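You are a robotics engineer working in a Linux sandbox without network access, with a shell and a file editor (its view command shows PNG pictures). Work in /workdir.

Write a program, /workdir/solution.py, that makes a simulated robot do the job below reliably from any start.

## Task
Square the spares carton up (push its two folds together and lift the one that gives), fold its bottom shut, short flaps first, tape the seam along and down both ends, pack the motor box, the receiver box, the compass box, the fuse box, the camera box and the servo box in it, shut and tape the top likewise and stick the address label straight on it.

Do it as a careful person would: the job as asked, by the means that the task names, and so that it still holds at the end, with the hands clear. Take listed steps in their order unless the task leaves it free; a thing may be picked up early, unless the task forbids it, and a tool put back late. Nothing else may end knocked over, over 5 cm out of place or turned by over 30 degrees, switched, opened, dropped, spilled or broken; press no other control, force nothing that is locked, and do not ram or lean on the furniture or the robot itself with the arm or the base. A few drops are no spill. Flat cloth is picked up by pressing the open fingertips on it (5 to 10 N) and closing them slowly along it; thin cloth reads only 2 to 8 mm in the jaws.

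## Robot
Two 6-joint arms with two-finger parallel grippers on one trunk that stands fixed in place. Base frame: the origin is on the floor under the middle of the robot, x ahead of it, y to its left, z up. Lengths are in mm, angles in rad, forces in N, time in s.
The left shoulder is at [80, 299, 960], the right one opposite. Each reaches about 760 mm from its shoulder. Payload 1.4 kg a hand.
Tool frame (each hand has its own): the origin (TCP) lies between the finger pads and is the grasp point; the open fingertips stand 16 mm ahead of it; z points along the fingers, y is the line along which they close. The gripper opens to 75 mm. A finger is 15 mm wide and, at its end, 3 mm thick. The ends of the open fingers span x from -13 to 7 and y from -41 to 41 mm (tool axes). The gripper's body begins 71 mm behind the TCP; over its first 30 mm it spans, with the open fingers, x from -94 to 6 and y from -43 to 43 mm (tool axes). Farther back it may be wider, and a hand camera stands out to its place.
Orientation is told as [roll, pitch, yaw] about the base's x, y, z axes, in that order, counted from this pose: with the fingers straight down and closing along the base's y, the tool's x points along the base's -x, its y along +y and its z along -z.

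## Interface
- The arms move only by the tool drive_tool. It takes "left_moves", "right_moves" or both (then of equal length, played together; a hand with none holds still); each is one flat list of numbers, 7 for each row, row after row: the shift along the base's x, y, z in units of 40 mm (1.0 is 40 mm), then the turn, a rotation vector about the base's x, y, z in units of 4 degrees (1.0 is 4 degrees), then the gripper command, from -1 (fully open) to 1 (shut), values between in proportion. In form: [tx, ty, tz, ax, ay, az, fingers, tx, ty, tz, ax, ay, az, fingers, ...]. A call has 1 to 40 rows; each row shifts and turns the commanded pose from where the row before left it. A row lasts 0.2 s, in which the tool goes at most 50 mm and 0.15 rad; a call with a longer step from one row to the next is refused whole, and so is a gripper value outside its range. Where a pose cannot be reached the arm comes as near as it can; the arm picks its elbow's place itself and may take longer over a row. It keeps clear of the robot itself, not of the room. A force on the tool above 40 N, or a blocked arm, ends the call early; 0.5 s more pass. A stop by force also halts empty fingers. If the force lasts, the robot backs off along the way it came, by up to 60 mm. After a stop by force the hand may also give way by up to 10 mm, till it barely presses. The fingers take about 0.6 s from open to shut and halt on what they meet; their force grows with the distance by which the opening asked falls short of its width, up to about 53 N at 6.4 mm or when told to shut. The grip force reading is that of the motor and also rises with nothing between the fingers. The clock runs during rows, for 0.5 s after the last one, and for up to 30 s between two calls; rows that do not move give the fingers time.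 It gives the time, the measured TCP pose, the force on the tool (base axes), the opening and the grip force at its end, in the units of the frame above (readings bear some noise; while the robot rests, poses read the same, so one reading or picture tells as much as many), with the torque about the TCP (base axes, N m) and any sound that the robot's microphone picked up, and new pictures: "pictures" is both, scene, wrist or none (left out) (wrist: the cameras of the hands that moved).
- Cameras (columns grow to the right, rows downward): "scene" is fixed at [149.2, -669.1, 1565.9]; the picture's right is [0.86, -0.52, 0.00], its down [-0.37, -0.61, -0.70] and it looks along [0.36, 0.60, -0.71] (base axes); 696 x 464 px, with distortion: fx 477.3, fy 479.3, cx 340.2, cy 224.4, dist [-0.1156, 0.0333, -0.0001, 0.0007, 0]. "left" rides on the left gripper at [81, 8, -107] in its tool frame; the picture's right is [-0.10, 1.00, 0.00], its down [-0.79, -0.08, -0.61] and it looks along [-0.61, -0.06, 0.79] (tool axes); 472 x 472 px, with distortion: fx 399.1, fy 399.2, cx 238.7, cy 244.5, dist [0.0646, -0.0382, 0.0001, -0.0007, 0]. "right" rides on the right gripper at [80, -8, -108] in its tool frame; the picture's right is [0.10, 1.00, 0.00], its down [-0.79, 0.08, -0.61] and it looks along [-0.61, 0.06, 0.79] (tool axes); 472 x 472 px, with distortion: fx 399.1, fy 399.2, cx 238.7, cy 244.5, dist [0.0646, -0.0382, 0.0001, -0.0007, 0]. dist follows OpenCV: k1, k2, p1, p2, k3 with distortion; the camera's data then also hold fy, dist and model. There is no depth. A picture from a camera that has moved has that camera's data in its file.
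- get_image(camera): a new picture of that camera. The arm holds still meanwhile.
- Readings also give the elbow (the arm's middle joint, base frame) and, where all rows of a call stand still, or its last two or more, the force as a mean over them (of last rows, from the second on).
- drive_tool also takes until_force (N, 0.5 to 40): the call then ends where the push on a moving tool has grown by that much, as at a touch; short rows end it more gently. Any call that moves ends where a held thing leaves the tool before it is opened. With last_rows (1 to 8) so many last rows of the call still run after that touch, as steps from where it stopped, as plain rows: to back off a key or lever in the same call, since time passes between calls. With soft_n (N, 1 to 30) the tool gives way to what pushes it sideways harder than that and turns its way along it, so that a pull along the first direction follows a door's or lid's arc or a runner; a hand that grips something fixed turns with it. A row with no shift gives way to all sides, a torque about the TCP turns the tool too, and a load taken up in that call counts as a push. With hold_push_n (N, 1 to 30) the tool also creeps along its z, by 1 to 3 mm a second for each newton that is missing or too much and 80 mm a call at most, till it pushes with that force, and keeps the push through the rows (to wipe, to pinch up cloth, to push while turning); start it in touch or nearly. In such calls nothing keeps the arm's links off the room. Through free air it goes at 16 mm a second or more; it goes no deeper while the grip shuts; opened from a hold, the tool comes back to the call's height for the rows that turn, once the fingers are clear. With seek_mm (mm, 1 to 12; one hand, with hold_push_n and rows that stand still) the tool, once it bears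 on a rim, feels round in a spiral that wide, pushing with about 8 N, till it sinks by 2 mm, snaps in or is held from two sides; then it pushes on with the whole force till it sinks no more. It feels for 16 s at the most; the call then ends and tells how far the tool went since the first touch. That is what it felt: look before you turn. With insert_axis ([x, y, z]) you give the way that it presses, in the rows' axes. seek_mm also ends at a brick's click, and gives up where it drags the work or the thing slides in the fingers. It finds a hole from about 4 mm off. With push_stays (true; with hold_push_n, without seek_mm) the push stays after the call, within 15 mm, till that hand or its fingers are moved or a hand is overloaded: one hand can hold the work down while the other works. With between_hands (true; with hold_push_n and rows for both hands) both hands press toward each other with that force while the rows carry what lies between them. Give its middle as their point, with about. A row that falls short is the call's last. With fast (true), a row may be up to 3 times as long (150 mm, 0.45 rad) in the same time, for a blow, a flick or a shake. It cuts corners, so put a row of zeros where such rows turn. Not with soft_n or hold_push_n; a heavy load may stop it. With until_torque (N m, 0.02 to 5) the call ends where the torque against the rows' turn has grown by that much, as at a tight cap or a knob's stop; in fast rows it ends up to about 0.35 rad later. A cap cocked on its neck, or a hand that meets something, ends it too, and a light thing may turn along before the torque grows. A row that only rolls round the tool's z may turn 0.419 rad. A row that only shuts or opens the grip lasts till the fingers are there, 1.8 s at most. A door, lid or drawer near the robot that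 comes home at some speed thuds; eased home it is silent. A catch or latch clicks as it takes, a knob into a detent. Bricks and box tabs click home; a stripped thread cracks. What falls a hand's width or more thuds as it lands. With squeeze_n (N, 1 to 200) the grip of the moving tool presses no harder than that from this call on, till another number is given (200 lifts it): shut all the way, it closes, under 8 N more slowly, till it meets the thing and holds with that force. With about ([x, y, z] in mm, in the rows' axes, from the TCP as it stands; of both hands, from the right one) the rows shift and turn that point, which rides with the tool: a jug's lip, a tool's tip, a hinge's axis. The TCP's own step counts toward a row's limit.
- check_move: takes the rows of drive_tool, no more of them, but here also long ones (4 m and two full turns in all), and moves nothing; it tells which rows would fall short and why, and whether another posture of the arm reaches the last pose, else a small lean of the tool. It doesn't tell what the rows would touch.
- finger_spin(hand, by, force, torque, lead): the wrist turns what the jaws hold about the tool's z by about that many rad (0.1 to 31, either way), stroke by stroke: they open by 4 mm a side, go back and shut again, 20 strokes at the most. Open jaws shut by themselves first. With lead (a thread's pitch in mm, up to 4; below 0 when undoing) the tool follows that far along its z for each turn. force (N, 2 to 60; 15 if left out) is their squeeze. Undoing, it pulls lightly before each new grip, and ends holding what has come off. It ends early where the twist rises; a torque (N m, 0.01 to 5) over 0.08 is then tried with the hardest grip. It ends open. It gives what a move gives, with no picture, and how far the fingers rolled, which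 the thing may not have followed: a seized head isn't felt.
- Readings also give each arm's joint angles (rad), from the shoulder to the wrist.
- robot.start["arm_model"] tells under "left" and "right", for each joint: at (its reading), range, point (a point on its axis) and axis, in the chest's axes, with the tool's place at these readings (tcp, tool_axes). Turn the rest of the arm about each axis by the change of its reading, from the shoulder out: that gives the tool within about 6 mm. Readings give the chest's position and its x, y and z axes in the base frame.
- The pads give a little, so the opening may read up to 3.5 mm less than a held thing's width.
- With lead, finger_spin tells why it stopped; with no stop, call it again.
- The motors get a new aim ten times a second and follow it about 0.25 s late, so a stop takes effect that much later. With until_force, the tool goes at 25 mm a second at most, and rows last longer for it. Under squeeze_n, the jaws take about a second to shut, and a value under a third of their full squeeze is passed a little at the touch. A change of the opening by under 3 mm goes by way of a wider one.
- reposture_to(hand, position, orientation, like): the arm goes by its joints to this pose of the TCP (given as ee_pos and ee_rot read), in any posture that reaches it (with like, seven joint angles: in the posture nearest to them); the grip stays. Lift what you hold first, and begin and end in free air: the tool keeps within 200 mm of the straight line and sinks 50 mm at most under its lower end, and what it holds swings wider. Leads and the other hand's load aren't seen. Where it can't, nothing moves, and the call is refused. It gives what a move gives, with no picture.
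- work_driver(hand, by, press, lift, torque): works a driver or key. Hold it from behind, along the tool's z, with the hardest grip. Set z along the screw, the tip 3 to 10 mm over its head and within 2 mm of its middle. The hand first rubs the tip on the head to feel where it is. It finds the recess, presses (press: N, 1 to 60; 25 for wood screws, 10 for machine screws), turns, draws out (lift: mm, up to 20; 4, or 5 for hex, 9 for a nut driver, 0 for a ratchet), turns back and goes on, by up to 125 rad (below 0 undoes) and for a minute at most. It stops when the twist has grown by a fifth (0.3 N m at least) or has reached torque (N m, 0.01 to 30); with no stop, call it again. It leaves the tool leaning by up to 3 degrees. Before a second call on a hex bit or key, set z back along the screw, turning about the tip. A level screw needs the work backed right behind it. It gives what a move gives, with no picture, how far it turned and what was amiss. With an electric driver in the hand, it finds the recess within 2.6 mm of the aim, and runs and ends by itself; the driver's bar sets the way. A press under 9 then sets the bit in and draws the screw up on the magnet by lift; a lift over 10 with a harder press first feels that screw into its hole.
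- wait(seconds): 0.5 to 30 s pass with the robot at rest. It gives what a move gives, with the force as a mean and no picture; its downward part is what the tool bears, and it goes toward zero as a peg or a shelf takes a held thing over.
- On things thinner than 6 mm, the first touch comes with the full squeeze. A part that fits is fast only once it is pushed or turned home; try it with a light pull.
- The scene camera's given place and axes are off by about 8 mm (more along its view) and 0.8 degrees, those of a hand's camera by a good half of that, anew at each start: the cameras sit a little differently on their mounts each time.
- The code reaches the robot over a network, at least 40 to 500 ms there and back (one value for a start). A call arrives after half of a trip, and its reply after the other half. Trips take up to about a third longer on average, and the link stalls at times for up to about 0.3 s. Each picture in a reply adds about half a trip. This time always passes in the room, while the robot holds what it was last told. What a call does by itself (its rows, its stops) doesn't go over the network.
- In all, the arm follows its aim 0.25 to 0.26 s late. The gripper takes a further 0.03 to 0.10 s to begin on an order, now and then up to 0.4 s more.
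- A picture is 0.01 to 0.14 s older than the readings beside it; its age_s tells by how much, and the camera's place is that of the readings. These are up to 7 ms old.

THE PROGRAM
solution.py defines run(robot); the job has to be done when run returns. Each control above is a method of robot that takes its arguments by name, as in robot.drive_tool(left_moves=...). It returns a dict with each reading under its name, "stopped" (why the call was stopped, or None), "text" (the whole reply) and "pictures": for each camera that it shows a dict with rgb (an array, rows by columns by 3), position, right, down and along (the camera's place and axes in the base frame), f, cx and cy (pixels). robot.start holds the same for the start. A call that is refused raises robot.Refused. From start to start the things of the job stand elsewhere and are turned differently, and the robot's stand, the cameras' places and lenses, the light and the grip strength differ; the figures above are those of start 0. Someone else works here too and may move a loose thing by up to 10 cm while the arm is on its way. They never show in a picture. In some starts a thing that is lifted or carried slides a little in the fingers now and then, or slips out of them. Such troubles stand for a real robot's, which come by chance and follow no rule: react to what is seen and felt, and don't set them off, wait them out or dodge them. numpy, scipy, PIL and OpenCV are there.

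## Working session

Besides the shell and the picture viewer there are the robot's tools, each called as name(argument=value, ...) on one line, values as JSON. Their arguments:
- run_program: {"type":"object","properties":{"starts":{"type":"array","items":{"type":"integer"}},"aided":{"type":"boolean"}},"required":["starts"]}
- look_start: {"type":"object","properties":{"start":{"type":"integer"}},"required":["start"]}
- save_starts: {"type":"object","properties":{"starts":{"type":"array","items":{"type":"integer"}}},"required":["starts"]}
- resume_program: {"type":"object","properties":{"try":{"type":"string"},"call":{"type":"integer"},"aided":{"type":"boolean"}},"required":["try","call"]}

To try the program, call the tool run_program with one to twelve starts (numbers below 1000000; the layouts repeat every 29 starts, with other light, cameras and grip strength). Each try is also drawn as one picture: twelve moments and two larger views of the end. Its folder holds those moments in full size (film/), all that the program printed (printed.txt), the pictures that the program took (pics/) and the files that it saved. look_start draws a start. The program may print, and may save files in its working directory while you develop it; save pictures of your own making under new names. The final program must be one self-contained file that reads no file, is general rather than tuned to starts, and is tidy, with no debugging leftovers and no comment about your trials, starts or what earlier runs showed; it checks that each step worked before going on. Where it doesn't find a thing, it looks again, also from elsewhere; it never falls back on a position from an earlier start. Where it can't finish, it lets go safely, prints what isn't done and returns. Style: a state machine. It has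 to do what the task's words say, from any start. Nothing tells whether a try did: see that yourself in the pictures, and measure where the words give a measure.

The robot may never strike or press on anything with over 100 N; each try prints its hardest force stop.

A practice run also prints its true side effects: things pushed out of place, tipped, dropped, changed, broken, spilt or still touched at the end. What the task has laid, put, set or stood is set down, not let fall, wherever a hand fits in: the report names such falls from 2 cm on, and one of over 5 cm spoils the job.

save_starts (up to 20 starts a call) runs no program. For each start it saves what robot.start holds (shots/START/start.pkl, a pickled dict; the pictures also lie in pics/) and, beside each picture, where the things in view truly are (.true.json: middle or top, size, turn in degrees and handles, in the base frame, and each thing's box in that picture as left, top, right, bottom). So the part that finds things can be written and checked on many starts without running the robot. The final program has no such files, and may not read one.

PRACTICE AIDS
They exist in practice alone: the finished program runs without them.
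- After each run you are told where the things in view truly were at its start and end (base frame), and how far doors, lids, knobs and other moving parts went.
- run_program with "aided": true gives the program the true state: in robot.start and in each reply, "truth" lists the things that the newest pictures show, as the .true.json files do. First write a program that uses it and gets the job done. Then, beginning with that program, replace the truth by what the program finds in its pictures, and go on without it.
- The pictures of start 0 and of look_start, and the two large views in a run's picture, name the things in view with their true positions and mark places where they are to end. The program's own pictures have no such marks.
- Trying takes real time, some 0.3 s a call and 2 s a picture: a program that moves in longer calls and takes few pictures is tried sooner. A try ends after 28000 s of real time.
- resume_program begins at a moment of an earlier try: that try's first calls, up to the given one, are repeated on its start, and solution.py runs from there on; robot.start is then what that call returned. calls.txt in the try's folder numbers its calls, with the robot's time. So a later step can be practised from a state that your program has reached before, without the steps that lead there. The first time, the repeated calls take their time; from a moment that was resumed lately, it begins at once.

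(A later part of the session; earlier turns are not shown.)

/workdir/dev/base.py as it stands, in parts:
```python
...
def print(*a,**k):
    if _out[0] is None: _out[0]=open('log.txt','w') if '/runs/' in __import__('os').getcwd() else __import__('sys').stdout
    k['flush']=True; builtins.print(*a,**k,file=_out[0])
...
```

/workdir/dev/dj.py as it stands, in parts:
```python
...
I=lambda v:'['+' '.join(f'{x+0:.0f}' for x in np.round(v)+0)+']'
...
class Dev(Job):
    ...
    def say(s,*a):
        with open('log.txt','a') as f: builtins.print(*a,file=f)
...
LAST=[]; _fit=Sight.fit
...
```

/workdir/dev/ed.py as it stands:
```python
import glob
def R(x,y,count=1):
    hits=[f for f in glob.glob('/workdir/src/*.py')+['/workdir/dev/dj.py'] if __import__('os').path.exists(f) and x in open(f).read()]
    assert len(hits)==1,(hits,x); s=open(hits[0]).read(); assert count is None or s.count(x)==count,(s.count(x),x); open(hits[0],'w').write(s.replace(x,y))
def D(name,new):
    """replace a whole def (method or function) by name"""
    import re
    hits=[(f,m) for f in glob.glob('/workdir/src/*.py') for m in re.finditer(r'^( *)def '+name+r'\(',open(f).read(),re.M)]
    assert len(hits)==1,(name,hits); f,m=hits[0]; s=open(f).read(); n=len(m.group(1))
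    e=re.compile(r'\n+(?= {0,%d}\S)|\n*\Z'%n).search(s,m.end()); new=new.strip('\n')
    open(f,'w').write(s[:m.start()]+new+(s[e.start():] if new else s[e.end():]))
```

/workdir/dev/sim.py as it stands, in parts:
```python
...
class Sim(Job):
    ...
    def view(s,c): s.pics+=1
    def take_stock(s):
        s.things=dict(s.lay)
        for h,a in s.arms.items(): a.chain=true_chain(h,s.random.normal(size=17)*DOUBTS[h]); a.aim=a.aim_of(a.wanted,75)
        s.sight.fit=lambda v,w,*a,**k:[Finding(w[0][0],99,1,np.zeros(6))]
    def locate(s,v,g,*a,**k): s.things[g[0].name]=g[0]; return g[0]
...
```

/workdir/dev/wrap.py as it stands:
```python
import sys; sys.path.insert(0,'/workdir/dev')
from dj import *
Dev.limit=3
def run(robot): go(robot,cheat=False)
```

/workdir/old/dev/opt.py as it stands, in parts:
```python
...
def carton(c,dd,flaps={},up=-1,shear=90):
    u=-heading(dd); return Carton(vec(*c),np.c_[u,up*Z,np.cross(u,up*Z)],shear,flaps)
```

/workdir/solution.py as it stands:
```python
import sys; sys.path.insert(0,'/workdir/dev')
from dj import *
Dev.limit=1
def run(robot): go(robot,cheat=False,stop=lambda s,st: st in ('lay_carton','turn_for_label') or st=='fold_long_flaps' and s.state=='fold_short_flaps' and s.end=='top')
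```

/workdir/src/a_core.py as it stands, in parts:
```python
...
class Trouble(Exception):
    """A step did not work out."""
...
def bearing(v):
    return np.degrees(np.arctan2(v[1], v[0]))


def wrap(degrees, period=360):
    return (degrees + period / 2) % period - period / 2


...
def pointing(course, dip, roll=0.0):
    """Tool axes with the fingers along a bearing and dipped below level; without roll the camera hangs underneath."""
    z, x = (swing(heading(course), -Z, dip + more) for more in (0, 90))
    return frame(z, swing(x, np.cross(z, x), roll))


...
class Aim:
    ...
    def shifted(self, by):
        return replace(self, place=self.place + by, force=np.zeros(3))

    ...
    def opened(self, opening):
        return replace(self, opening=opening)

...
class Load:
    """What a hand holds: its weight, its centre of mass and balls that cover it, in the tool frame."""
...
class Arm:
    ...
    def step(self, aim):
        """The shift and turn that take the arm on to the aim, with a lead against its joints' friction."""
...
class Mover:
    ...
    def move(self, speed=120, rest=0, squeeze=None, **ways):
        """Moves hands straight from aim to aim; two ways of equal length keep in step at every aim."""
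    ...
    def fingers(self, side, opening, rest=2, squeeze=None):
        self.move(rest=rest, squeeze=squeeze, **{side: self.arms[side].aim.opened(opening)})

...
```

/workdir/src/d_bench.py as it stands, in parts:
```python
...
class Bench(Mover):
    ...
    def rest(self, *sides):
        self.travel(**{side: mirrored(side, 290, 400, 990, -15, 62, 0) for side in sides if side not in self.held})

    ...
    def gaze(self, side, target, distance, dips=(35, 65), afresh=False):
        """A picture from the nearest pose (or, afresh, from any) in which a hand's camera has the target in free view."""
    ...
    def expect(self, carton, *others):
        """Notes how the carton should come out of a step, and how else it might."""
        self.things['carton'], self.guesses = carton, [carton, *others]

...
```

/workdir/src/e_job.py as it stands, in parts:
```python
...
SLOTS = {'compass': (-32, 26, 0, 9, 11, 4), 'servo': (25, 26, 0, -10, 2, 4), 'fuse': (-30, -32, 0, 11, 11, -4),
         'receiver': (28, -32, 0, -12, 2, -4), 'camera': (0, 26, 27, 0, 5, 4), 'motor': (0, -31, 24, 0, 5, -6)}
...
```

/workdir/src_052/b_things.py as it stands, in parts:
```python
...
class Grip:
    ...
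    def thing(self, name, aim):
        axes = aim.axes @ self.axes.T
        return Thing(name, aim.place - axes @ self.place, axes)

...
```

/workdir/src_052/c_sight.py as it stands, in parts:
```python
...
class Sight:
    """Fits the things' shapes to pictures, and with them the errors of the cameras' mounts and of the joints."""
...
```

```bash
cd /workdir && python3 - <<'E'
import sys; sys.path.insert(0,'dev')
from ed import *
R("top + 85 * seam + 64 * far + 2 * Z, Z, pointing(-80, 25, -25), 16)","top + 58 * seam + 59 * far + 2 * Z, Z, pointing(-85, 20, -17), 17)")
R('''        self.packed.append(name)
        self.release('left', goal, grip.width + 8)
        del self.things[name]
        self.move(left=[step.opened(grip.width + 8) for step in (aim.shifted(26 * Z), *way[-2::-1])])
''','''        self.packed.append(name)
        self.release('left', grip.width + 8)
        self.move(rest=1, left=[step.opened(grip.width + 8) for step in (aim.shifted(26 * Z), *way[-2::-1])])
        if self.sight.showing(goal, self.view('left')) < -9:
            raise Trouble(f'the {name} box does not show in its place')
''')
R('''        self.release(side, goal, 75)
''','''        self.things[goal.name] = goal
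        self.release(side, 75)
''')
D('release','''
    def release(self, side, opening):
        arm = self.arms[side]
        arm.load = Load()
        del self.held[side]
        with suppress(Trouble):
            self.move(rest=1, **{side: arm.aim})
        self.fingers(side, opening, 3)
''')
R('''        name = next(name for name in SLOTS if name not in self.packed)
''','''        name = next((name for name in SLOTS if name not in self.packed), None)
        if not name:
            self.expect(self.things['carton'])
            return 'fold_short_flaps'
''')
R('''        if len(self.packed) < len(SLOTS):
            return 'pack'
        self.expect(self.things['carton'])
        return 'fold_short_flaps'
''','''        return 'pack'
''')
D('retire','''
    def retire(self):
        """Makes sure that the label lies straight on the carton, and takes the hands clear."""
        goal = self.things['label']
        label = self.locate([self.gaze('left', goal.place, 260, (50, 80)), self.view('scene')], [goal], (0, 40), 0.5)
        self.rest(*SIDE)
        if not label or abs(wrap(bearing(label.axes[:, 0]) - bearing(goal.axes[:, 0]))) > 8:
            print('Not done: the label is not seen to lie straight on the carton.')
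''')
R('''    r=_fit(s,*a,**k); LAST.append(r[0]); return r
''','''    r=_fit(s,*a,**k); LAST.append(r[0])
    if r[0].thing.name=='label' and a[1][0][1][2]: Dev.say(s,f' labelfit sup{r[0].support:.2f}/{r[0].count}',I(r[0].thing.place-a[1][0][0].place))
    return r
_sh=Sight.showing
def showing(s,t,v):
    r=_sh(s,t,v)
    if t.name in BOXES: Dev.say(s,f' showing {t.name} {r:.2f}')
    return r
Sight.showing=showing
''')
E
cp dev/wrap.py solution.py; python3 dev/sim.py 7 25 | cut -c1-170; grep -n "def truths" -A22 dev/see.py | cut -c1-220
```

```text
24:def truths(T):
25-    T={t['name']:t for t in T}; o={}; Rz=lambda a:turn(Z*rad(a))
26-    for k in BOXES:
27-        if k+' box' in T: t=T[k+' box']; o[k]=Thing(k,vec(*t['centre'])-Z*t['size'][2]/2,Rz(t['yaw']))
28-    if 'red tape gun' in T: t=T['red tape gun']; o['gun']=Thing('gun',vec(*t['centre'])+Rz(t['yaw'])@vec(141,-50,0),Rz(t['yaw']))
29-    if 'address label' in T: t=T['address label']; o['feeder']=o['label']=Thing('feeder',vec(*t['centre']),Rz(t['yaw']+90))
30-    r=true_carton(T.values())
31-    if r: o['carton']=Carton('carton',r[0],r[1],np.degrees(r[2]),vec(*[T.get(f'spares carton {w} {"bottom" if e<0 else "top"} flap',{}).get('now',np.nan) for w,e in FLAPS]))
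32-    return o
33-def diff(a,t):
34-    per={'motor':90,'compass':90}.get(a.name,180 if a.name in BOXES else 360)
35-    return f"{a.name[:4]}{I(np.r_[(a.place-t.place)[:2 if abs(a.place[2]-t.place[2])<1.5 else 3],wrap(bearing(a.axes[:,0])-bearing(t.axes[:,0]),per)])}"multiprocessing.pool.RemoteTraceback: 
"""
Traceback (most recent call last):
  File "/workdir/dev/sim.py", line 56, in one
    try: j.run()
         ~~~~~^^
  File "/workdir/src/e_job.py", line 79, in run
    state = self.enter(state)
  File "/workdir/dev/sim.py", line 52, in enter
    return getattr(s,state)()
           ~~~~~~~~~~~~~~~~^^
  File "/workdir/src/e_job.py", line 579, in pack
    if self.sight.showing(goal, self.view('left')) < -9:
       ~~~~~~~~~~~~~~~~~~^^^^^^^^^^^^^^^^^^^^^^^^^
  File "/workdir/dev/dj.py", line 110, in showing
    r=_sh(s,t,v)
  File "/workdir/src/c_sight.py", line 224, in showing
    return np.mean([sample(view.evidence(tint), view.pixels(points)).mean() for tint, points in self.probes(thing).items()])
                           ^^^^^^^^^^^^^
AttributeError: 'NoneType' object has no attribute 'evidence'
"""

The above exception was the direct cause of the following exception:

Traceback (most recent call last):
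  File "/workdir/dev/sim.py", line 61, in <module>
    for r in p.imap(one,range(29) if sys.argv[1]=='all' else map(int,sys.argv[1:])): builtins.print(r,flush=True)
             ~~~~~~^^^^^^^^^^^^^^^^^^^^^^^^^^^^^^^^^^^^^^^^^^^^^^^^^^^^^^^^^^^^^^^^
AttributeError: 'NoneType' object has no attribute 'evidence'
```

```bash
cd /workdir && sed -i 's/^        s.sight.fit=lambda/        s.sight.showing=lambda *a:1; s.sight.fit=lambda/' dev/sim.py && python3 dev/sim.py 7 25 | cut -c1-170
```

```text
7: t=874 cpu=40 pics=177 clear=2 pack=7 skew=0
25: t=872 cpu=39 pics=177 clear=2 pack=7 skew=0
```

run_program(starts=[84,59,62,65,69,72,73,77,79,81,83,86], aided=true)

```text
start 84: the program ran to its end; ended at 918 s after 415 calls; force stops 0; side effects: spares carton back bottom is still touched; spares tape gun is still touched; picture: runs/057_start84/film.png
truly, at the start (base frame, mm): spares carton middle [493.0, 65.0, 742.0], turned -84.0 degrees; motor box middle [559.0, 250.0, 759.0], turned 99.0 degrees; spares carton inside top [449.0, 60.0, 823.0], turned -84.0 degrees; receiver box middle [495.0, 455.0, 752.0], turned -120.0 degrees; compass box middle [391.0, 389.0, 754.0], turned -139.0 degrees; fuse box middle [685.0, 299.0, 753.0], turned -138.0 degrees; camera box middle [744.0, 430.0, 758.0], turned 113.0 degrees; servo box middle [586.0, 412.0, 754.0], turned 1.0 degrees; address label middle [669.0, -463.0, 815.0], turned -87.0 degrees; spares carton back bottom flap middle [420.0, -104.0, 751.0], turned to 0.0 degrees (shut 90.0, open 0.0); spares carton right bottom flap middle [427.0, -133.0, 745.0], turned to -0.0 degrees (shut 90.0, open 0.0); spares carton front bottom flap middle [403.0, 55.0, 742.0], turned to 0.0 degrees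 (shut 90.0, open 0.0); spares carton left bottom flap middle [403.0, 86.0, 748.0], turned to 0.0 degrees (shut 90.0, open 0.0); spares carton back wall middle [510.0, -94.0, 751.0], turned to 178.0 degrees (shut 90.0, open 0.0); spares carton right wall middle [514.0, -124.0, 745.0], turned to 2.0 degrees (shut 90.0, open 0.0); spares carton left wall middle [490.0, 95.0, 748.0], turned to 2.0 degrees (shut 90.0, open 0.0)
truly, at the end (base frame, mm): spares carton middle [389.0, -79.0, 871.0], turned -43.0 degrees; spares carton inside top [445.0, -19.0, 916.0], turned -43.0 degrees; receiver box middle [495.0, 455.0, 752.0], turned -120.0 degrees; fuse box middle [585.0, 319.0, 753.0], turned -172.0 degrees; camera box middle [744.0, 430.0, 758.0], turned 113.0 degrees; servo box middle [586.0, 412.0, 754.0], turned 1.0 degrees; address label middle [669.0, -463.0, 815.0], turned -87.0 degrees; red tape gun middle [340.0, 69.0, 1089.0], turned -52.0 degrees; spares carton left bottom flap middle [394.0, 26.0, 914.0], turned to 95.9 degrees (shut 90.0, open 0.0); spares carton back bottom flap middle [477.0, 6.0, 922.0], turned to 90.4 degrees (shut 90.0, open 0.0); spares carton back wall middle [505.0, 36.0, 871.0], turned to 92.4 degrees (shut 90.0, open 0.0); spares carton left wall middle [365.0, 54.0, 871.0], turned to 87.6 degrees (shut 90.0, open 0.0); spares carton front bottom flap middle [417.0, -50.0, 922.0], turned to 90.4 degrees (shut 90.0, open 0.0); spares carton right bottom flap middle [501.0, -69.0, 914.0], turned to 96.3 degrees (shut 90.0, open 0.0); spares carton back top flap middle [505.0, 36.0, 780.0], turned to -0.2 degrees (shut 90.0, open 0.0); spares carton right wall middle [529.0, -97.0, 871.0], turned to 87.6 degrees (shut 90.0,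 open 0.0)
truly, parts that move: spares carton back bottom flap turns from 90 (shut) to 0 (open) degrees: 0 at the start, -1.3 to 90.5 on the way, 90.4 at the end; spares carton right bottom flap turns from 90 (shut) to 0 (open) degrees: -0 at the start, -0 to 172 on the way, 96.3 at the end; spares carton front bottom flap turns from 90 (shut) to 0 (open) degrees: 0 at the start, -1.4 to 90.5 on the way, 90.4 at the end; spares carton left bottom flap turns from 90 (shut) to 0 (open) degrees: 0 at the start, 0 to 172 on the way, 95.9 at the end; spares carton back wall turns from 90 (shut) to 0 (open) degrees: 178 at the start, 45 to 178 on the way, 92.4 at the end; spares carton right wall turns from 90 (shut) to 0 (open) degrees: 2 at the start, 2 to 135 on the way, 87.6 at the end; spares carton left wall turns from 90 (shut) to 0 (open) degrees: 2 at the start, 2 to 135 on the way, 87.6 at the end; spares carton left top flap turns from 90 (shut) to 0 (open) degrees: 0 at the start, 0 to 0 on the way, -0 at the end
tape_seam: a move ended early: stopped in row 8 (right hand): the arm was blocked; the commanded pose is now the measured one
tape_seam: a move ended early: stopped in row 8 (right hand): the arm was blocked; the commanded pose is now the measured one
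tape_seam: the tape does not stick
tape_seam: a move ended early: stopped in row 8 (right hand): the arm was blocked; the commanded pose is now the measured one

start 59: the program ran to its end; ended at 586 s after 255 calls; force stops 0; side effects: spares carton is still touched; picture: runs/057_start59/film.png
truly, at the start (base frame, mm): spares carton middle [505.0, 117.0, 742.0], turned -102.0 degrees; motor box middle [462.0, 337.0, 759.0], turned -79.0 degrees; spares carton inside top [461.0, 127.0, 823.0], turned -102.0 degrees; receiver box middle [564.0, 432.0, 752.0], turned 179.0 degrees; compass box middle [555.0, 529.0, 754.0], turned 123.0 degrees; fuse box middle [488.0, 444.0, 753.0], turned -124.0 degrees; camera box middle [383.0, 482.0, 758.0], turned 82.0 degrees; servo box middle [625.0, 289.0, 754.0], turned -67.0 degrees; address label middle [600.0, -447.0, 815.0], turned -113.0 degrees; spares carton back bottom flap middle [381.0, -19.0, 751.0], turned to 0.0 degrees (shut 90.0, open 0.0); spares carton back wall middle [470.0, -39.0, 751.0], turned to 178.0 degrees (shut 90.0, open 0.0); spares carton front bottom flap middle [415.0, 137.0, 742.0], turned to 0.0 degrees (shut 90.0, open 0.0); spares carton left bottom flap middle [426.0, 165.0, 748.0], turned to 0.0 degrees (shut 90.0, open 0.0); spares carton left wall middle [511.0, 147.0, 748.0], turned to 2.0 degrees (shut 90.0, open 0.0); spares carton back top flap middle [560.0, -59.0, 751.0], turned to 0.0 degrees (shut 90.0, open 0.0); spares carton front top flap middle [594.0, 98.0, 742.0], turned to 0.0 degrees (shut 90.0, open 0.0)
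truly, at the end (base frame, mm): spares carton middle [213.0, -193.0, 855.0], turned -63.0 degrees; motor box middle [462.0, 337.0, 759.0], turned -79.0 degrees; receiver box middle [564.0, 432.0, 752.0], turned 179.0 degrees; compass box middle [555.0, 529.0, 754.0], turned 123.0 degrees; fuse box middle [488.0, 444.0, 753.0], turned -124.0 degrees; camera box middle [383.0, 482.0, 758.0], turned 82.0 degrees; servo box middle [554.0, 317.0, 754.0], turned 53.0 degrees; address label middle [600.0, -447.0, 815.0], turned -113.0 degrees; spares carton back bottom flap middle [331.0, -129.0, 966.0], turned to 19.7 degrees (shut 90.0, open 0.0); spares carton back wall middle [358.0, -122.0, 880.0], turned to 91.7 degrees (shut 90.0, open 0.0); spares carton right bottom flap middle [311.0, -221.0, 916.0], turned to 94.4 degrees (shut 90.0, open 0.0); spares carton front bottom flap middle [226.0, -179.0, 936.0], turned to 48.0 degrees (shut 90.0, open 0.0); spares carton left bottom flap middle [245.0, -95.0, 904.0], turned to 95.0 degrees (shut 90.0, open 0.0); spares carton left wall middle [235.0, -58.0, 859.0], turned to 88.3 degrees (shut 90.0, open 0.0); spares carton back top flap middle [374.0, -122.0, 790.0], turned to -0.3 degrees (shut 90.0, open 0.0); spares carton right top flap middle [350.0, -257.0, 790.0], turned to 0.6 degrees (shut 90.0, open 0.0)
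truly, parts that move: spares carton back bottom flap turns from 90 (shut) to 0 (open) degrees: 0 at the start, 0 to 28.2 on the way, 19.7 at the end; spares carton back wall turns from 90 (shut) to 0 (open) degrees: 178 at the start, 45 to 178 on the way, 91.7 at the end; spares carton front bottom flap turns from 90 (shut) to 0 (open) degrees: 0 at the start, 0 to 90.4 on the way, 48 at the end; spares carton left bottom flap turns from 90 (shut) to 0 (open) degrees: 0 at the start, 0 to 172 on the way, 95 at the end; spares carton left wall turns from 90 (shut) to 0 (open) degrees: 2 at the start, 2 to 135 on the way, 88.3 at the end; spares carton back top flap turns from 90 (shut) to 0 (open) degrees: 0 at the start, -4.3 to 0 on the way, -0.3 at the end; spares carton front top flap turns from 90 (shut) to 0 (open) degrees: 0 at the start, 0 to 1.4 on the way, 1.2 at the end; spares carton left top flap turns from 90 (shut) to 0 (open) degrees: 0 at the start, -0.3 to 1 on the way, 1 at the end
fetch_gun: the carton does not look shut
fold_long_flaps: the carton does not look as it should
fold_long_flaps: the carton does not look as it should
fold_long_flaps: the carton does not look as it should

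start 62: the program ran to its end; ended at 1298 s after 696 calls; force stops 0; side effects: none; picture: runs/057_start62/film.png
truly, at the start (base frame, mm): motor box middle [405.0, 237.0, 759.0], turned -95.0 degrees; spares carton inside top [538.0, 45.0, 823.0], turned -178.0 degrees; receiver box middle [427.0, 394.0, 752.0], turned -6.0 degrees; compass box middle [481.0, 303.0, 754.0], turned 159.0 degrees; fuse box middle [614.0, 260.0, 753.0], turned -144.0 degrees; camera box middle [655.0, 437.0, 758.0], turned 178.0 degrees; servo box middle [513.0, 436.0, 754.0], turned 140.0 degrees; address label middle [676.0, -459.0, 815.0], turned -89.0 degrees; spares carton right top flap middle [354.0, -95.0, 745.0], turned to -0.0 degrees (shut 90.0, open 0.0); spares carton back top flap middle [384.0, -97.0, 751.0], turned to 0.0 degrees (shut 90.0, open 0.0); spares carton back wall middle [381.0, -6.0, 751.0], turned to 178.0 degrees (shut 90.0, open 0.0); spares carton back bottom flap middle [377.0, 85.0, 751.0], turned to 0.0 degrees (shut 90.0, open 0.0); spares carton front top flap middle [544.0, -91.0, 742.0], turned to 0.0 degrees (shut 90.0, open 0.0); spares carton left top flap middle [574.0, -86.0, 748.0], turned to 0.0 degrees (shut 90.0, open 0.0); spares carton left wall middle [570.0, 2.0, 748.0], turned to 2.0 degrees (shut 90.0, open 0.0); red tape gun middle [502.0, -271.0, 769.0], turned 10.0 degrees
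truly, at the end (base frame, mm): spares carton middle [528.0, 40.0, 792.0], turned -98.0 degrees; address label middle [421.0, 31.0, 845.0], turned -8.0 degrees; red tape gun middle [504.0, -270.0, 769.0], turned 11.0 degrees; spares carton back top flap middle [406.0, 51.0, 843.0], turned to 90.2 degrees (shut 90.0, open 0.0); spares carton back wall middle [366.0, 56.0, 792.0], turned to 92.4 degrees (shut 90.0, open 0.0); spares carton right wall middle [432.0, -63.0, 792.0], turned to 87.6 degrees (shut 90.0, open 0.0); spares carton right top flap middle [436.0, -22.0, 838.0], turned to 91.8 degrees (shut 90.0, open 0.0); spares carton front top flap middle [488.0, 46.0, 843.0], turned to 90.1 degrees (shut 90.0, open 0.0)
truly, parts that move: spares carton right top flap turns from 90 (shut) to 0 (open) degrees: -0 at the start, -115.1 to 169.4 on the way, 91.8 at the end; spares carton back top flap turns from 90 (shut) to 0 (open) degrees: 0 at the start, -1.9 to 90.4 on the way, 90.2 at the end; spares carton back wall turns from 90 (shut) to 0 (open) degrees: 178 at the start, 45 to 178 on the way, 92.4 at the end; spares carton back bottom flap turns from 90 (shut) to 0 (open) degrees: 0 at the start, 0 to 90.4 on the way, 90 at the end; spares carton front top flap turns from 90 (shut) to 0 (open) degrees: 0 at the start, -2.9 to 90.4 on the way, 90.1 at the end; spares carton left top flap turns from 90 (shut) to 0 (open) degrees: 0 at the start, -115.1 to 172 on the way, 94.4 at the end; spares carton left wall turns from 90 (shut) to 0 (open) degrees: 2 at the start, 2 to 135 on the way, 87.6 at the end; spares carton right bottom flap turns from 90 (shut) to 0 (open) degrees: -0 at the start, -0 to 172 on the way, 89.7 at the end
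clear_boxes: the compass is not squarely in the jaws
fold_long_flaps: a long flap does not go down
fold_long_flaps: a move ended early: stopped in row 16 (right hand): the arm was blocked; the commanded pose is now the measured one

start 65: the program did not end by itself; ended at 53 s after 30 calls; force stops 0; side effects: none; picture: runs/057_start65/film.png
truly, at the start (base frame, mm): spares carton middle [299.0, 133.0, 742.0], turned -73.0 degrees; motor box middle [476.0, 552.0, 759.0], turned -139.0 degrees; spares carton inside top [257.0, 121.0, 823.0], turned -73.0 degrees; receiver box middle [349.0, 452.0, 752.0], turned 129.0 degrees; compass box middle [554.0, 183.0, 754.0], turned 64.0 degrees; fuse box middle [513.0, 315.0, 753.0], turned -93.0 degrees; camera box middle [559.0, -8.0, 758.0], turned -17.0 degrees; servo box middle [374.0, 373.0, 754.0], turned -8.0 degrees; address label middle [477.0, -415.0, 815.0], turned -61.0 degrees; spares carton back bottom flap middle [258.0, -46.0, 751.0], turned to 0.0 degrees (shut 90.0, open 0.0); spares carton back wall middle [345.0, -20.0, 751.0], turned to 178.0 degrees (shut 90.0, open 0.0); spares carton front bottom flap middle [212.0, 107.0, 742.0], turned to 0.0 degrees (shut 90.0, open 0.0); spares carton left bottom flap middle [207.0, 137.0, 748.0], turned to 0.0 degrees (shut 90.0, open 0.0); spares carton left wall middle [291.0, 162.0, 748.0], turned to 2.0 degrees (shut 90.0, open 0.0); spares carton back top flap middle [433.0, 6.0, 751.0], turned to 0.0 degrees (shut 90.0, open 0.0); spares carton left top flap middle [375.0, 187.0, 748.0], turned to 0.0 degrees (shut 90.0, open 0.0)
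truly, at the end (base frame, mm): spares carton middle [299.0, 133.0, 742.0], turned -73.0 degrees; motor box middle [476.0, 552.0, 759.0], turned -139.0 degrees; spares carton inside top [257.0, 121.0, 823.0], turned -73.0 degrees; receiver box middle [349.0, 452.0, 752.0], turned 129.0 degrees; compass box middle [554.0, 183.0, 754.0], turned 64.0 degrees; fuse box middle [513.0, 315.0, 753.0], turned -93.0 degrees; camera box middle [559.0, -8.0, 758.0], turned -17.0 degrees; servo box middle [374.0, 373.0, 754.0], turned -8.0 degrees; address label middle [477.0, -415.0, 815.0], turned -61.0 degrees; label feeder middle [499.0, -402.0, 777.0], turned -61.0 degrees; red tape gun middle [402.0, -221.0, 769.0], turned 10.0 degrees; spares carton left wall middle [291.0, 162.0, 748.0], turned to 2.0 degrees (shut 90.0, open 0.0); spares carton left top flap middle [375.0, 187.0, 748.0], turned to 0.0 degrees (shut 90.0, open 0.0); spares carton left bottom flap middle [207.0, 137.0, 748.0], turned to 0.0 degrees (shut 90.0, open 0.0)
truly, parts that move: spares carton back bottom flap turns from 90 (shut) to 0 (open) degrees: 0 at the start, 0 to 0 on the way, 0 at the end; spares carton back wall turns from 90 (shut) to 0 (open) degrees: 178 at the start, 178 to 178 on the way, 178 at the end; spares carton front bottom flap turns from 90 (shut) to 0 (open) degrees: 0 at the start, 0 to 0 on the way, 0 at the end; spares carton left bottom flap turns from 90 (shut) to 0 (open) degrees: 0 at the start, 0 to 0 on the way, 0 at the end; spares carton left wall turns from 90 (shut) to 0 (open) degrees: 2 at the start, 2 to 2 on the way, 2 at the end; spares carton back top flap turns from 90 (shut) to 0 (open) degrees: 0 at the start, 0 to 0 on the way, 0 at the end; spares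 carton left top flap turns from 90 (shut) to 0 (open) degrees: 0 at the start, 0 to 0 on the way, 0 at the end; spares carton front top flap turns from 90 (shut) to 0 (open) degrees: 0 at the start, 0 to 0 on the way, 0 at the end

start 69: the program ran to its end; ended at 389 s after 182 calls; force stops 0; side effects: none; picture: runs/057_start69/film.png
truly, at the start (base frame, mm): spares carton middle [488.0, 155.0, 742.0], turned -90.0 degrees; motor box middle [469.0, 342.0, 759.0], turned 169.0 degrees; spares carton inside top [443.0, 155.0, 823.0], turned -90.0 degrees; receiver box middle [561.0, 350.0, 752.0], turned 129.0 degrees; compass box middle [661.0, 206.0, 754.0], turned 66.0 degrees; fuse box middle [648.0, 340.0, 753.0], turned 51.0 degrees; camera box middle [560.0, 538.0, 758.0], turned 141.0 degrees; servo box middle [481.0, 447.0, 754.0], turned -62.0 degrees; address label middle [573.0, -380.0, 815.0], turned -90.0 degrees; spares carton back bottom flap middle [397.0, -5.0, 751.0], turned to 0.0 degrees (shut 90.0, open 0.0); spares carton right bottom flap middle [401.0, -35.0, 745.0], turned to -0.0 degrees (shut 90.0, open 0.0); spares carton back wall middle [488.0, -5.0, 751.0], turned to 178.0 degrees (shut 90.0, open 0.0); spares carton right wall middle [488.0, -35.0, 745.0], turned to 2.0 degrees (shut 90.0, open 0.0); spares carton left bottom flap middle [400.0, 185.0, 748.0], turned to 0.0 degrees (shut 90.0, open 0.0); spares carton front bottom flap middle [397.0, 155.0, 742.0], turned to 0.0 degrees (shut 90.0, open 0.0); spares carton left wall middle [488.0, 185.0, 748.0], turned to 2.0 degrees (shut 90.0, open 0.0)
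truly, at the end (base frame, mm): spares carton middle [428.0, -70.0, 871.0], turned -20.0 degrees; receiver box middle [561.0, 350.0, 752.0], turned 129.0 degrees; compass box middle [444.0, 535.0, 754.0], turned 88.0 degrees; fuse box middle [648.0, 340.0, 753.0], turned 51.0 degrees; camera box middle [560.0, 538.0, 758.0], turned 141.0 degrees; servo box middle [481.0, 447.0, 754.0], turned -62.0 degrees; address label middle [573.0, -380.0, 815.0], turned -90.0 degrees; spares carton left wall middle [381.0, 28.0, 871.0], turned to 64.9 degrees (shut 90.0, open 0.0); spares carton front bottom flap middle [428.0, -70.0, 963.0], turned to 0.1 degrees (shut 90.0, open 0.0); spares carton left bottom flap middle [381.0, 28.0, 959.0], turned to 0.1 degrees (shut 90.0, open 0.0); spares carton left top flap middle [381.0, 28.0, 784.0], turned to 0.0 degrees (shut 90.0, open 0.0); spares carton front top flap middle [428.0, -70.0, 780.0], turned to -0.2 degrees (shut 90.0, open 0.0); spares carton back wall middle [543.0, 46.0, 871.0], turned to 115.1 degrees (shut 90.0, open 0.0); spares carton right bottom flap middle [590.0, -52.0, 959.0], turned to 0.3 degrees (shut 90.0, open 0.0); spares carton back bottom flap middle [543.0, 46.0, 963.0], turned to 0.0 degrees (shut 90.0, open 0.0); spares carton back top flap middle [543.0, 46.0, 780.0], turned to 0.5 degrees (shut 90.0, open 0.0)
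truly, parts that move: spares carton back bottom flap turns from 90 (shut) to 0 (open) degrees: 0 at the start, 0 to 0 on the way, 0 at the end; spares carton right bottom flap turns from 90 (shut) to 0 (open) degrees: -0 at the start, -0 to 0.3 on the way, 0.3 at the end; spares carton back wall turns from 90 (shut) to 0 (open) degrees: 178 at the start, 45 to 178 on the way, 115.1 at the end; spares carton right wall turns from 90 (shut) to 0 (open) degrees: 2 at the start, 2 to 135 on the way, 64.9 at the end; spares carton left bottom flap turns from 90 (shut) to 0 (open) degrees: 0 at the start, 0 to 0.1 on the way, 0.1 at the end; spares carton front bottom flap turns from 90 (shut) to 0 (open) degrees: 0 at the start, 0 to 0.1 on the way, 0.1 at the end; spares carton left wall turns from 90 (shut) to 0 (open) degrees: 2 at the start, 2 to 135 on the way, 64.9 at the end; spares carton left top flap turns from 90 (shut) to 0 (open) degrees: 0 at the start, 0 to 0 on the way, 0 at the end
fold_short_flaps: the carton is not between the fingertips
fold_short_flaps: a place is out of reach of the right arm
fold_short_flaps: a place is out of reach of the right arm
fold_short_flaps: a place is out of reach of the right arm

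start 72: the program ran to its end; ended at 1296 s after 611 calls; force stops 0; side effects: spares carton left top is still touched; spares carton right top is still touched; picture: runs/057_start72/film.png
truly, at the start (base frame, mm): spares carton middle [388.0, 82.0, 742.0], turned -100.0 degrees; motor box middle [289.0, 247.0, 759.0], turned 22.0 degrees; spares carton inside top [344.0, 89.0, 823.0], turned -100.0 degrees; receiver box middle [377.0, 482.0, 752.0], turned 98.0 degrees; compass box middle [436.0, 308.0, 754.0], turned -144.0 degrees; fuse box middle [344.0, 348.0, 753.0], turned 164.0 degrees; camera box middle [574.0, 257.0, 758.0], turned -140.0 degrees; servo box middle [486.0, 475.0, 754.0], turned -32.0 degrees; address label middle [432.0, -447.0, 815.0], turned -88.0 degrees; spares carton back bottom flap middle [271.0, -60.0, 751.0], turned to 0.0 degrees (shut 90.0, open 0.0); spares carton back wall middle [361.0, -76.0, 751.0], turned to 178.0 degrees (shut 90.0, open 0.0); spares carton front bottom flap middle [298.0, 97.0, 742.0], turned to 0.0 degrees (shut 90.0, open 0.0); spares carton left bottom flap middle [307.0, 126.0, 748.0], turned to 0.0 degrees (shut 90.0, open 0.0); spares carton left wall middle [393.0, 112.0, 748.0], turned to 2.0 degrees (shut 90.0, open 0.0); spares carton back top flap middle [451.0, -91.0, 751.0], turned to 0.0 degrees (shut 90.0, open 0.0); spares carton front top flap middle [478.0, 67.0, 742.0], turned to 0.0 degrees (shut 90.0, open 0.0)
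truly, at the end (base frame, mm): spares carton middle [554.0, 103.0, 792.0], turned -42.0 degrees; motor box middle [471.0, 20.0, 790.0], turned 140.0 degrees; address label middle [432.0, -447.0, 815.0], turned -88.0 degrees; spares carton right top flap middle [584.0, -34.0, 880.0], turned to 1.3 degrees (shut 90.0, open 0.0); spares carton left top flap middle [419.0, 113.0, 880.0], turned to 2.0 degrees (shut 90.0, open 0.0); spares carton left wall middle [418.0, 114.0, 792.0], turned to 87.6 degrees (shut 90.0, open 0.0); spares carton left bottom flap middle [450.0, 88.0, 746.0], turned to 89.9 degrees (shut 90.0, open 0.0); spares carton right wall middle [585.0, -35.0, 792.0], turned to 87.6 degrees (shut 90.0, open 0.0); spares carton back top flap middle [450.0, -23.0, 884.0], turned to 0.7 degrees (shut 90.0, open 0.0); spares carton front top flap middle [552.0, 101.0, 884.0], turned to 3.4 degrees (shut 90.0, open 0.0); carton leaflet middle [726.0, -35.0, 873.0], turned -97.0 degrees; spares carton back wall middle [449.0, -23.0, 792.0], turned to 92.4 degrees (shut 90.0, open 0.0); spares carton front bottom flap middle [527.0, 73.0, 742.0], turned to 90.2 degrees (shut 90.0, open 0.0); label feeder middle [458.0, -446.0, 777.0], turned -88.0 degrees
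truly, parts that move: spares carton back bottom flap turns from 90 (shut) to 0 (open) degrees: 0 at the start, -0.3 to 90.5 on the way, 90.1 at the end; spares carton back wall turns from 90 (shut) to 0 (open) degrees: 178 at the start, 45 to 178 on the way, 92.4 at the end; spares carton front bottom flap turns from 90 (shut) to 0 (open) degrees: 0 at the start, -1 to 90.5 on the way, 90.2 at the end; spares carton left bottom flap turns from 90 (shut) to 0 (open) degrees: 0 at the start, 0 to 172 on the way, 89.9 at the end; spares carton left wall turns from 90 (shut) to 0 (open) degrees: 2 at the start, 2 to 135 on the way, 87.6 at the end; spares carton back top flap turns from 90 (shut) to 0 (open) degrees: 0 at the start, -4.8 to 1.3 on the way, 0.7 at the end; spares carton front top flap turns from 90 (shut) to 0 (open) degrees: 0 at the start, 0 to 6.5 on the way, 3.4 at the end; spares carton left top flap turns from 90 (shut) to 0 (open) degrees: 0 at the start, -113.3 to 2 on the way, 2 at the end
fetch_gun: the carton does not look shut
fold_long_flaps: a move ended early: stopped in row 16 (right hand): the arm was blocked; the commanded pose is now the measured one
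tape_seam: the tape does not stick
fold_short_flaps: a move ended early: stopped in row 25 (right hand): the arm was blocked (hand on something outside); the commanded pose is now the measured one

start 73: the program ran to its end; ended at 719 s after 356 calls; force stops 0; side effects: none; picture: runs/057_start73/film.png
truly, at the start (base frame, mm): spares carton middle [431.0, 83.0, 742.0], turned -106.0 degrees; motor box middle [283.0, 259.0, 759.0], turned 150.0 degrees; spares carton inside top [388.0, 95.0, 823.0], turned -106.0 degrees; receiver box middle [453.0, 293.0, 752.0], turned -73.0 degrees; compass box middle [368.0, 317.0, 754.0], turned 54.0 degrees; fuse box middle [360.0, 486.0, 753.0], turned -89.0 degrees; camera box middle [589.0, 234.0, 758.0], turned 50.0 degrees; servo box middle [565.0, 358.0, 754.0], turned -114.0 degrees; address label middle [512.0, -509.0, 815.0], turned -92.0 degrees; spares carton back bottom flap middle [299.0, -45.0, 751.0], turned to 0.0 degrees (shut 90.0, open 0.0); spares carton back wall middle [387.0, -71.0, 751.0], turned to 178.0 degrees (shut 90.0, open 0.0); spares carton left bottom flap middle [355.0, 136.0, 748.0], turned to 0.0 degrees (shut 90.0, open 0.0); spares carton front bottom flap middle [343.0, 108.0, 742.0], turned to 0.0 degrees (shut 90.0, open 0.0); spares carton back top flap middle [474.0, -96.0, 751.0], turned to 0.0 degrees (shut 90.0, open 0.0); spares carton left wall middle [439.0, 112.0, 748.0], turned to 2.0 degrees (shut 90.0, open 0.0); spares carton front top flap middle [519.0, 58.0, 742.0], turned to 0.0 degrees (shut 90.0, open 0.0)
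truly, at the end (base frame, mm): spares carton middle [506.0, 81.0, 792.0], turned -59.0 degrees; motor box middle [547.0, 493.0, 759.0], turned 43.0 degrees; spares carton inside top [435.0, 39.0, 748.0], turned -59.0 degrees; receiver box middle [460.0, 521.0, 752.0], turned 110.0 degrees; compass box middle [463.0, 263.0, 754.0], turned 7.0 degrees; fuse box middle [360.0, 486.0, 753.0], turned -89.0 degrees; camera box middle [309.0, 398.0, 758.0], turned -34.0 degrees; servo box middle [565.0, 358.0, 754.0], turned -114.0 degrees; address label middle [512.0, -509.0, 815.0], turned -92.0 degrees; spares carton left top flap middle [361.0, 161.0, 860.0], turned to -58.9 degrees (shut 90.0, open 0.0); spares carton left wall middle [380.0, 132.0, 792.0], turned to 87.6 degrees (shut 90.0, open 0.0); spares carton front top flap middle [505.0, 81.0, 884.0], turned to 0.7 degrees (shut 90.0, open 0.0); spares carton back top flap middle [369.0, -8.0, 884.0], turned to 1.1 degrees (shut 90.0, open 0.0); spares carton left bottom flap middle [402.0, 98.0, 746.0], turned to 90.4 degrees (shut 90.0, open 0.0); spares carton back wall middle [368.0, -8.0, 792.0], turned to 92.4 degrees (shut 90.0, open 0.0); spares carton front bottom flap middle [471.0, 60.0, 742.0], turned to 90.3 degrees (shut 90.0, open 0.0)
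truly, parts that move: spares carton back bottom flap turns from 90 (shut) to 0 (open) degrees: 0 at the start, -1.5 to 90.4 on the way, 90.2 at the end; spares carton back wall turns from 90 (shut) to 0 (open) degrees: 178 at the start, 45 to 178 on the way, 92.4 at the end; spares carton left bottom flap turns from 90 (shut) to 0 (open) degrees: 0 at the start, 0 to 172 on the way, 90.4 at the end; spares carton front bottom flap turns from 90 (shut) to 0 (open) degrees: 0 at the start, -1.5 to 90.4 on the way, 90.3 at the end; spares carton back top flap turns from 90 (shut) to 0 (open) degrees: 0 at the start, -0.2 to 3.1 on the way, 1.1 at the end; spares carton left wall turns from 90 (shut) to 0 (open) degrees: 2 at the start, 2 to 135 on the way, 87.6 at the end; spares carton front top flap turns from 90 (shut) to 0 (open) degrees: 0 at the start, -1.9 to 1.4 on the way, 0.7 at the end; spares carton left top flap turns from 90 (shut) to 0 (open) degrees: 0 at the start, -114.8 to 0.1 on the way, -58.9 at the end
pack: a move ended early: stopped in row 12 (left hand): the held thing left the tool; the commanded pose is now the measured one
pack: no room to grip the compass
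pack: no room to grip the compass
pack: no room to grip the compass

start 77: the program ran to its end; ended at 1349 s after 670 calls; force stops 0; side effects: none; picture: runs/057_start77/film.png
truly, at the start (base frame, mm): spares carton middle [446.0, 93.0, 742.0], turned -107.0 degrees; motor box middle [316.0, 207.0, 759.0], turned -12.0 degrees; spares carton inside top [403.0, 106.0, 823.0], turned -107.0 degrees; receiver box middle [437.0, 403.0, 752.0], turned -11.0 degrees; compass box middle [517.0, 294.0, 754.0], turned 24.0 degrees; fuse box middle [403.0, 272.0, 753.0], turned 0.0 degrees; camera box middle [637.0, 239.0, 758.0], turned -114.0 degrees; servo box middle [314.0, 413.0, 754.0], turned -74.0 degrees; address label middle [581.0, -496.0, 815.0], turned -78.0 degrees; spares carton back bottom flap middle [312.0, -33.0, 751.0], turned to 0.0 degrees (shut 90.0, open 0.0); spares carton right bottom flap middle [307.0, -63.0, 745.0], turned to -0.0 degrees (shut 90.0, open 0.0); spares carton back wall middle [399.0, -60.0, 751.0], turned to 178.0 degrees (shut 90.0, open 0.0); spares carton right wall middle [390.0, -89.0, 745.0], turned to 2.0 degrees (shut 90.0, open 0.0); spares carton front bottom flap middle [358.0, 120.0, 742.0], turned to 0.0 degrees (shut 90.0, open 0.0); spares carton left bottom flap middle [371.0, 148.0, 748.0], turned to 0.0 degrees (shut 90.0, open 0.0); spares carton back top flap middle [487.0, -86.0, 751.0], turned to 0.0 degrees (shut 90.0, open 0.0)
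truly, at the end (base frame, mm): spares carton middle [527.0, 35.0, 792.0], turned -96.0 degrees; address label middle [410.0, 19.0, 845.0], turned -7.0 degrees; red tape gun middle [444.0, -324.0, 769.0], turned 10.0 degrees; label feeder middle [606.0, -491.0, 777.0], turned -78.0 degrees; spares carton back top flap middle [404.0, 41.0, 843.0], turned to 90.3 degrees (shut 90.0, open 0.0); spares carton back wall middle [364.0, 45.0, 792.0], turned to 92.3 degrees (shut 90.0, open 0.0); spares carton right wall middle [435.0, -71.0, 792.0], turned to 87.7 degrees (shut 90.0, open 0.0); spares carton right top flap middle [437.0, -31.0, 835.0], turned to 96.0 degrees (shut 90.0, open 0.0); spares carton front top flap middle [487.0, 39.0, 843.0], turned to 90.3 degrees (shut 90.0, open 0.0)
truly, parts that move: spares carton back bottom flap turns from 90 (shut) to 0 (open) degrees: 0 at the start, 0 to 90.4 on the way, 90 at the end; spares carton right bottom flap turns from 90 (shut) to 0 (open) degrees: -0 at the start, -0 to 172 on the way, 89.7 at the end; spares carton back wall turns from 90 (shut) to 0 (open) degrees: 178 at the start, 45 to 178 on the way, 92.3 at the end; spares carton right wall turns from 90 (shut) to 0 (open) degrees: 2 at the start, 2 to 135 on the way, 87.7 at the end; spares carton front bottom flap turns from 90 (shut) to 0 (open) degrees: 0 at the start, 0 to 90.5 on the way, 90 at the end; spares carton left bottom flap turns from 90 (shut) to 0 (open) degrees: 0 at the start, 0 to 172 on the way, 89.8 at the end; spares carton back top flap turns from 90 (shut) to 0 (open) degrees: 0 at the start, -3.3 to 90.5 on the way, 90.3 at the end; spares carton left wall turns from 90 (shut) to 0 (open) degrees: 2 at the start, 2 to 135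 on the way, 87.7 at the end
fold_long_flaps: a long flap does not go down
fold_long_flaps: a move ended early: stopped in row 16 (right hand): the arm was blocked; the commanded pose is now the measured one

start 79: the program ran to its end; ended at 1450 s after 656 calls; force stops 0; side effects: none; picture: runs/057_start79/film.png
truly, at the start (base frame, mm): spares carton middle [468.0, 73.0, 742.0], turned -109.0 degrees; motor box middle [517.0, 384.0, 759.0], turned 141.0 degrees; spares carton inside top [426.0, 87.0, 823.0], turned -109.0 degrees; receiver box middle [550.0, 252.0, 752.0], turned 19.0 degrees; compass box middle [358.0, 421.0, 754.0], turned -100.0 degrees; fuse box middle [435.0, 317.0, 753.0], turned 46.0 degrees; camera box middle [605.0, 411.0, 758.0], turned -167.0 degrees; servo box middle [298.0, 529.0, 754.0], turned 41.0 degrees; address label middle [449.0, -460.0, 815.0], turned -77.0 degrees; spares carton back bottom flap middle [330.0, -49.0, 751.0], turned to 0.0 degrees (shut 90.0, open 0.0); spares carton right bottom flap middle [324.0, -79.0, 745.0], turned to -0.0 degrees (shut 90.0, open 0.0); spares carton front bottom flap middle [382.0, 103.0, 742.0], turned to 0.0 degrees (shut 90.0, open 0.0); spares carton back wall middle [417.0, -78.0, 751.0], turned to 178.0 degrees (shut 90.0, open 0.0); spares carton left bottom flap middle [395.0, 130.0, 748.0], turned to 0.0 degrees (shut 90.0, open 0.0); spares carton right wall middle [407.0, -107.0, 745.0], turned to 2.0 degrees (shut 90.0, open 0.0); spares carton left wall middle [478.0, 102.0, 748.0], turned to 2.0 degrees (shut 90.0, open 0.0)
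truly, at the end (base frame, mm): spares carton middle [533.0, 34.0, 792.0], turned -95.0 degrees; address label middle [418.0, 14.0, 845.0], turned -5.0 degrees; label feeder middle [474.0, -454.0, 777.0], turned -77.0 degrees; red tape gun middle [401.0, -271.0, 769.0], turned 9.0 degrees; spares carton back top flap middle [410.0, 38.0, 843.0], turned to 90.2 degrees (shut 90.0, open 0.0); spares carton back wall middle [369.0, 42.0, 792.0], turned to 92.2 degrees (shut 90.0, open 0.0); spares carton right wall middle [442.0, -73.0, 792.0], turned to 87.8 degrees (shut 90.0, open 0.0); spares carton right top flap middle [444.0, -33.0, 837.0], turned to 92.4 degrees (shut 90.0, open 0.0)
truly, parts that move: spares carton back bottom flap turns from 90 (shut) to 0 (open) degrees: 0 at the start, 0 to 90.4 on the way, 90 at the end; spares carton right bottom flap turns from 90 (shut) to 0 (open) degrees: -0 at the start, -0 to 172 on the way, 89.7 at the end; spares carton front bottom flap turns from 90 (shut) to 0 (open) degrees: 0 at the start, 0 to 90.5 on the way, 90 at the end; spares carton back wall turns from 90 (shut) to 0 (open) degrees: 178 at the start, 45 to 178 on the way, 92.2 at the end; spares carton left bottom flap turns from 90 (shut) to 0 (open) degrees: 0 at the start, 0 to 172 on the way, 89.7 at the end; spares carton right wall turns from 90 (shut) to 0 (open) degrees: 2 at the start, 2 to 135 on the way, 87.8 at the end; spares carton left wall turns from 90 (shut) to 0 (open) degrees: 2 at the start, 2 to 135 on the way, 87.8 at the end; spares carton left top flap turns from 90 (shut) to 0 (open) degrees: 0 at the start, -112.6 to 172 on the way, 95.5 at the end
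pack: a move ended early: stopped in row 5 (left hand): the held thing left the tool; the commanded pose is now the measured one
tape_seam: the roller is off its way

start 81: the program ran to its end; ended at 1194 s after 603 calls; force stops 0; side effects: none; picture: runs/057_start81/film.png
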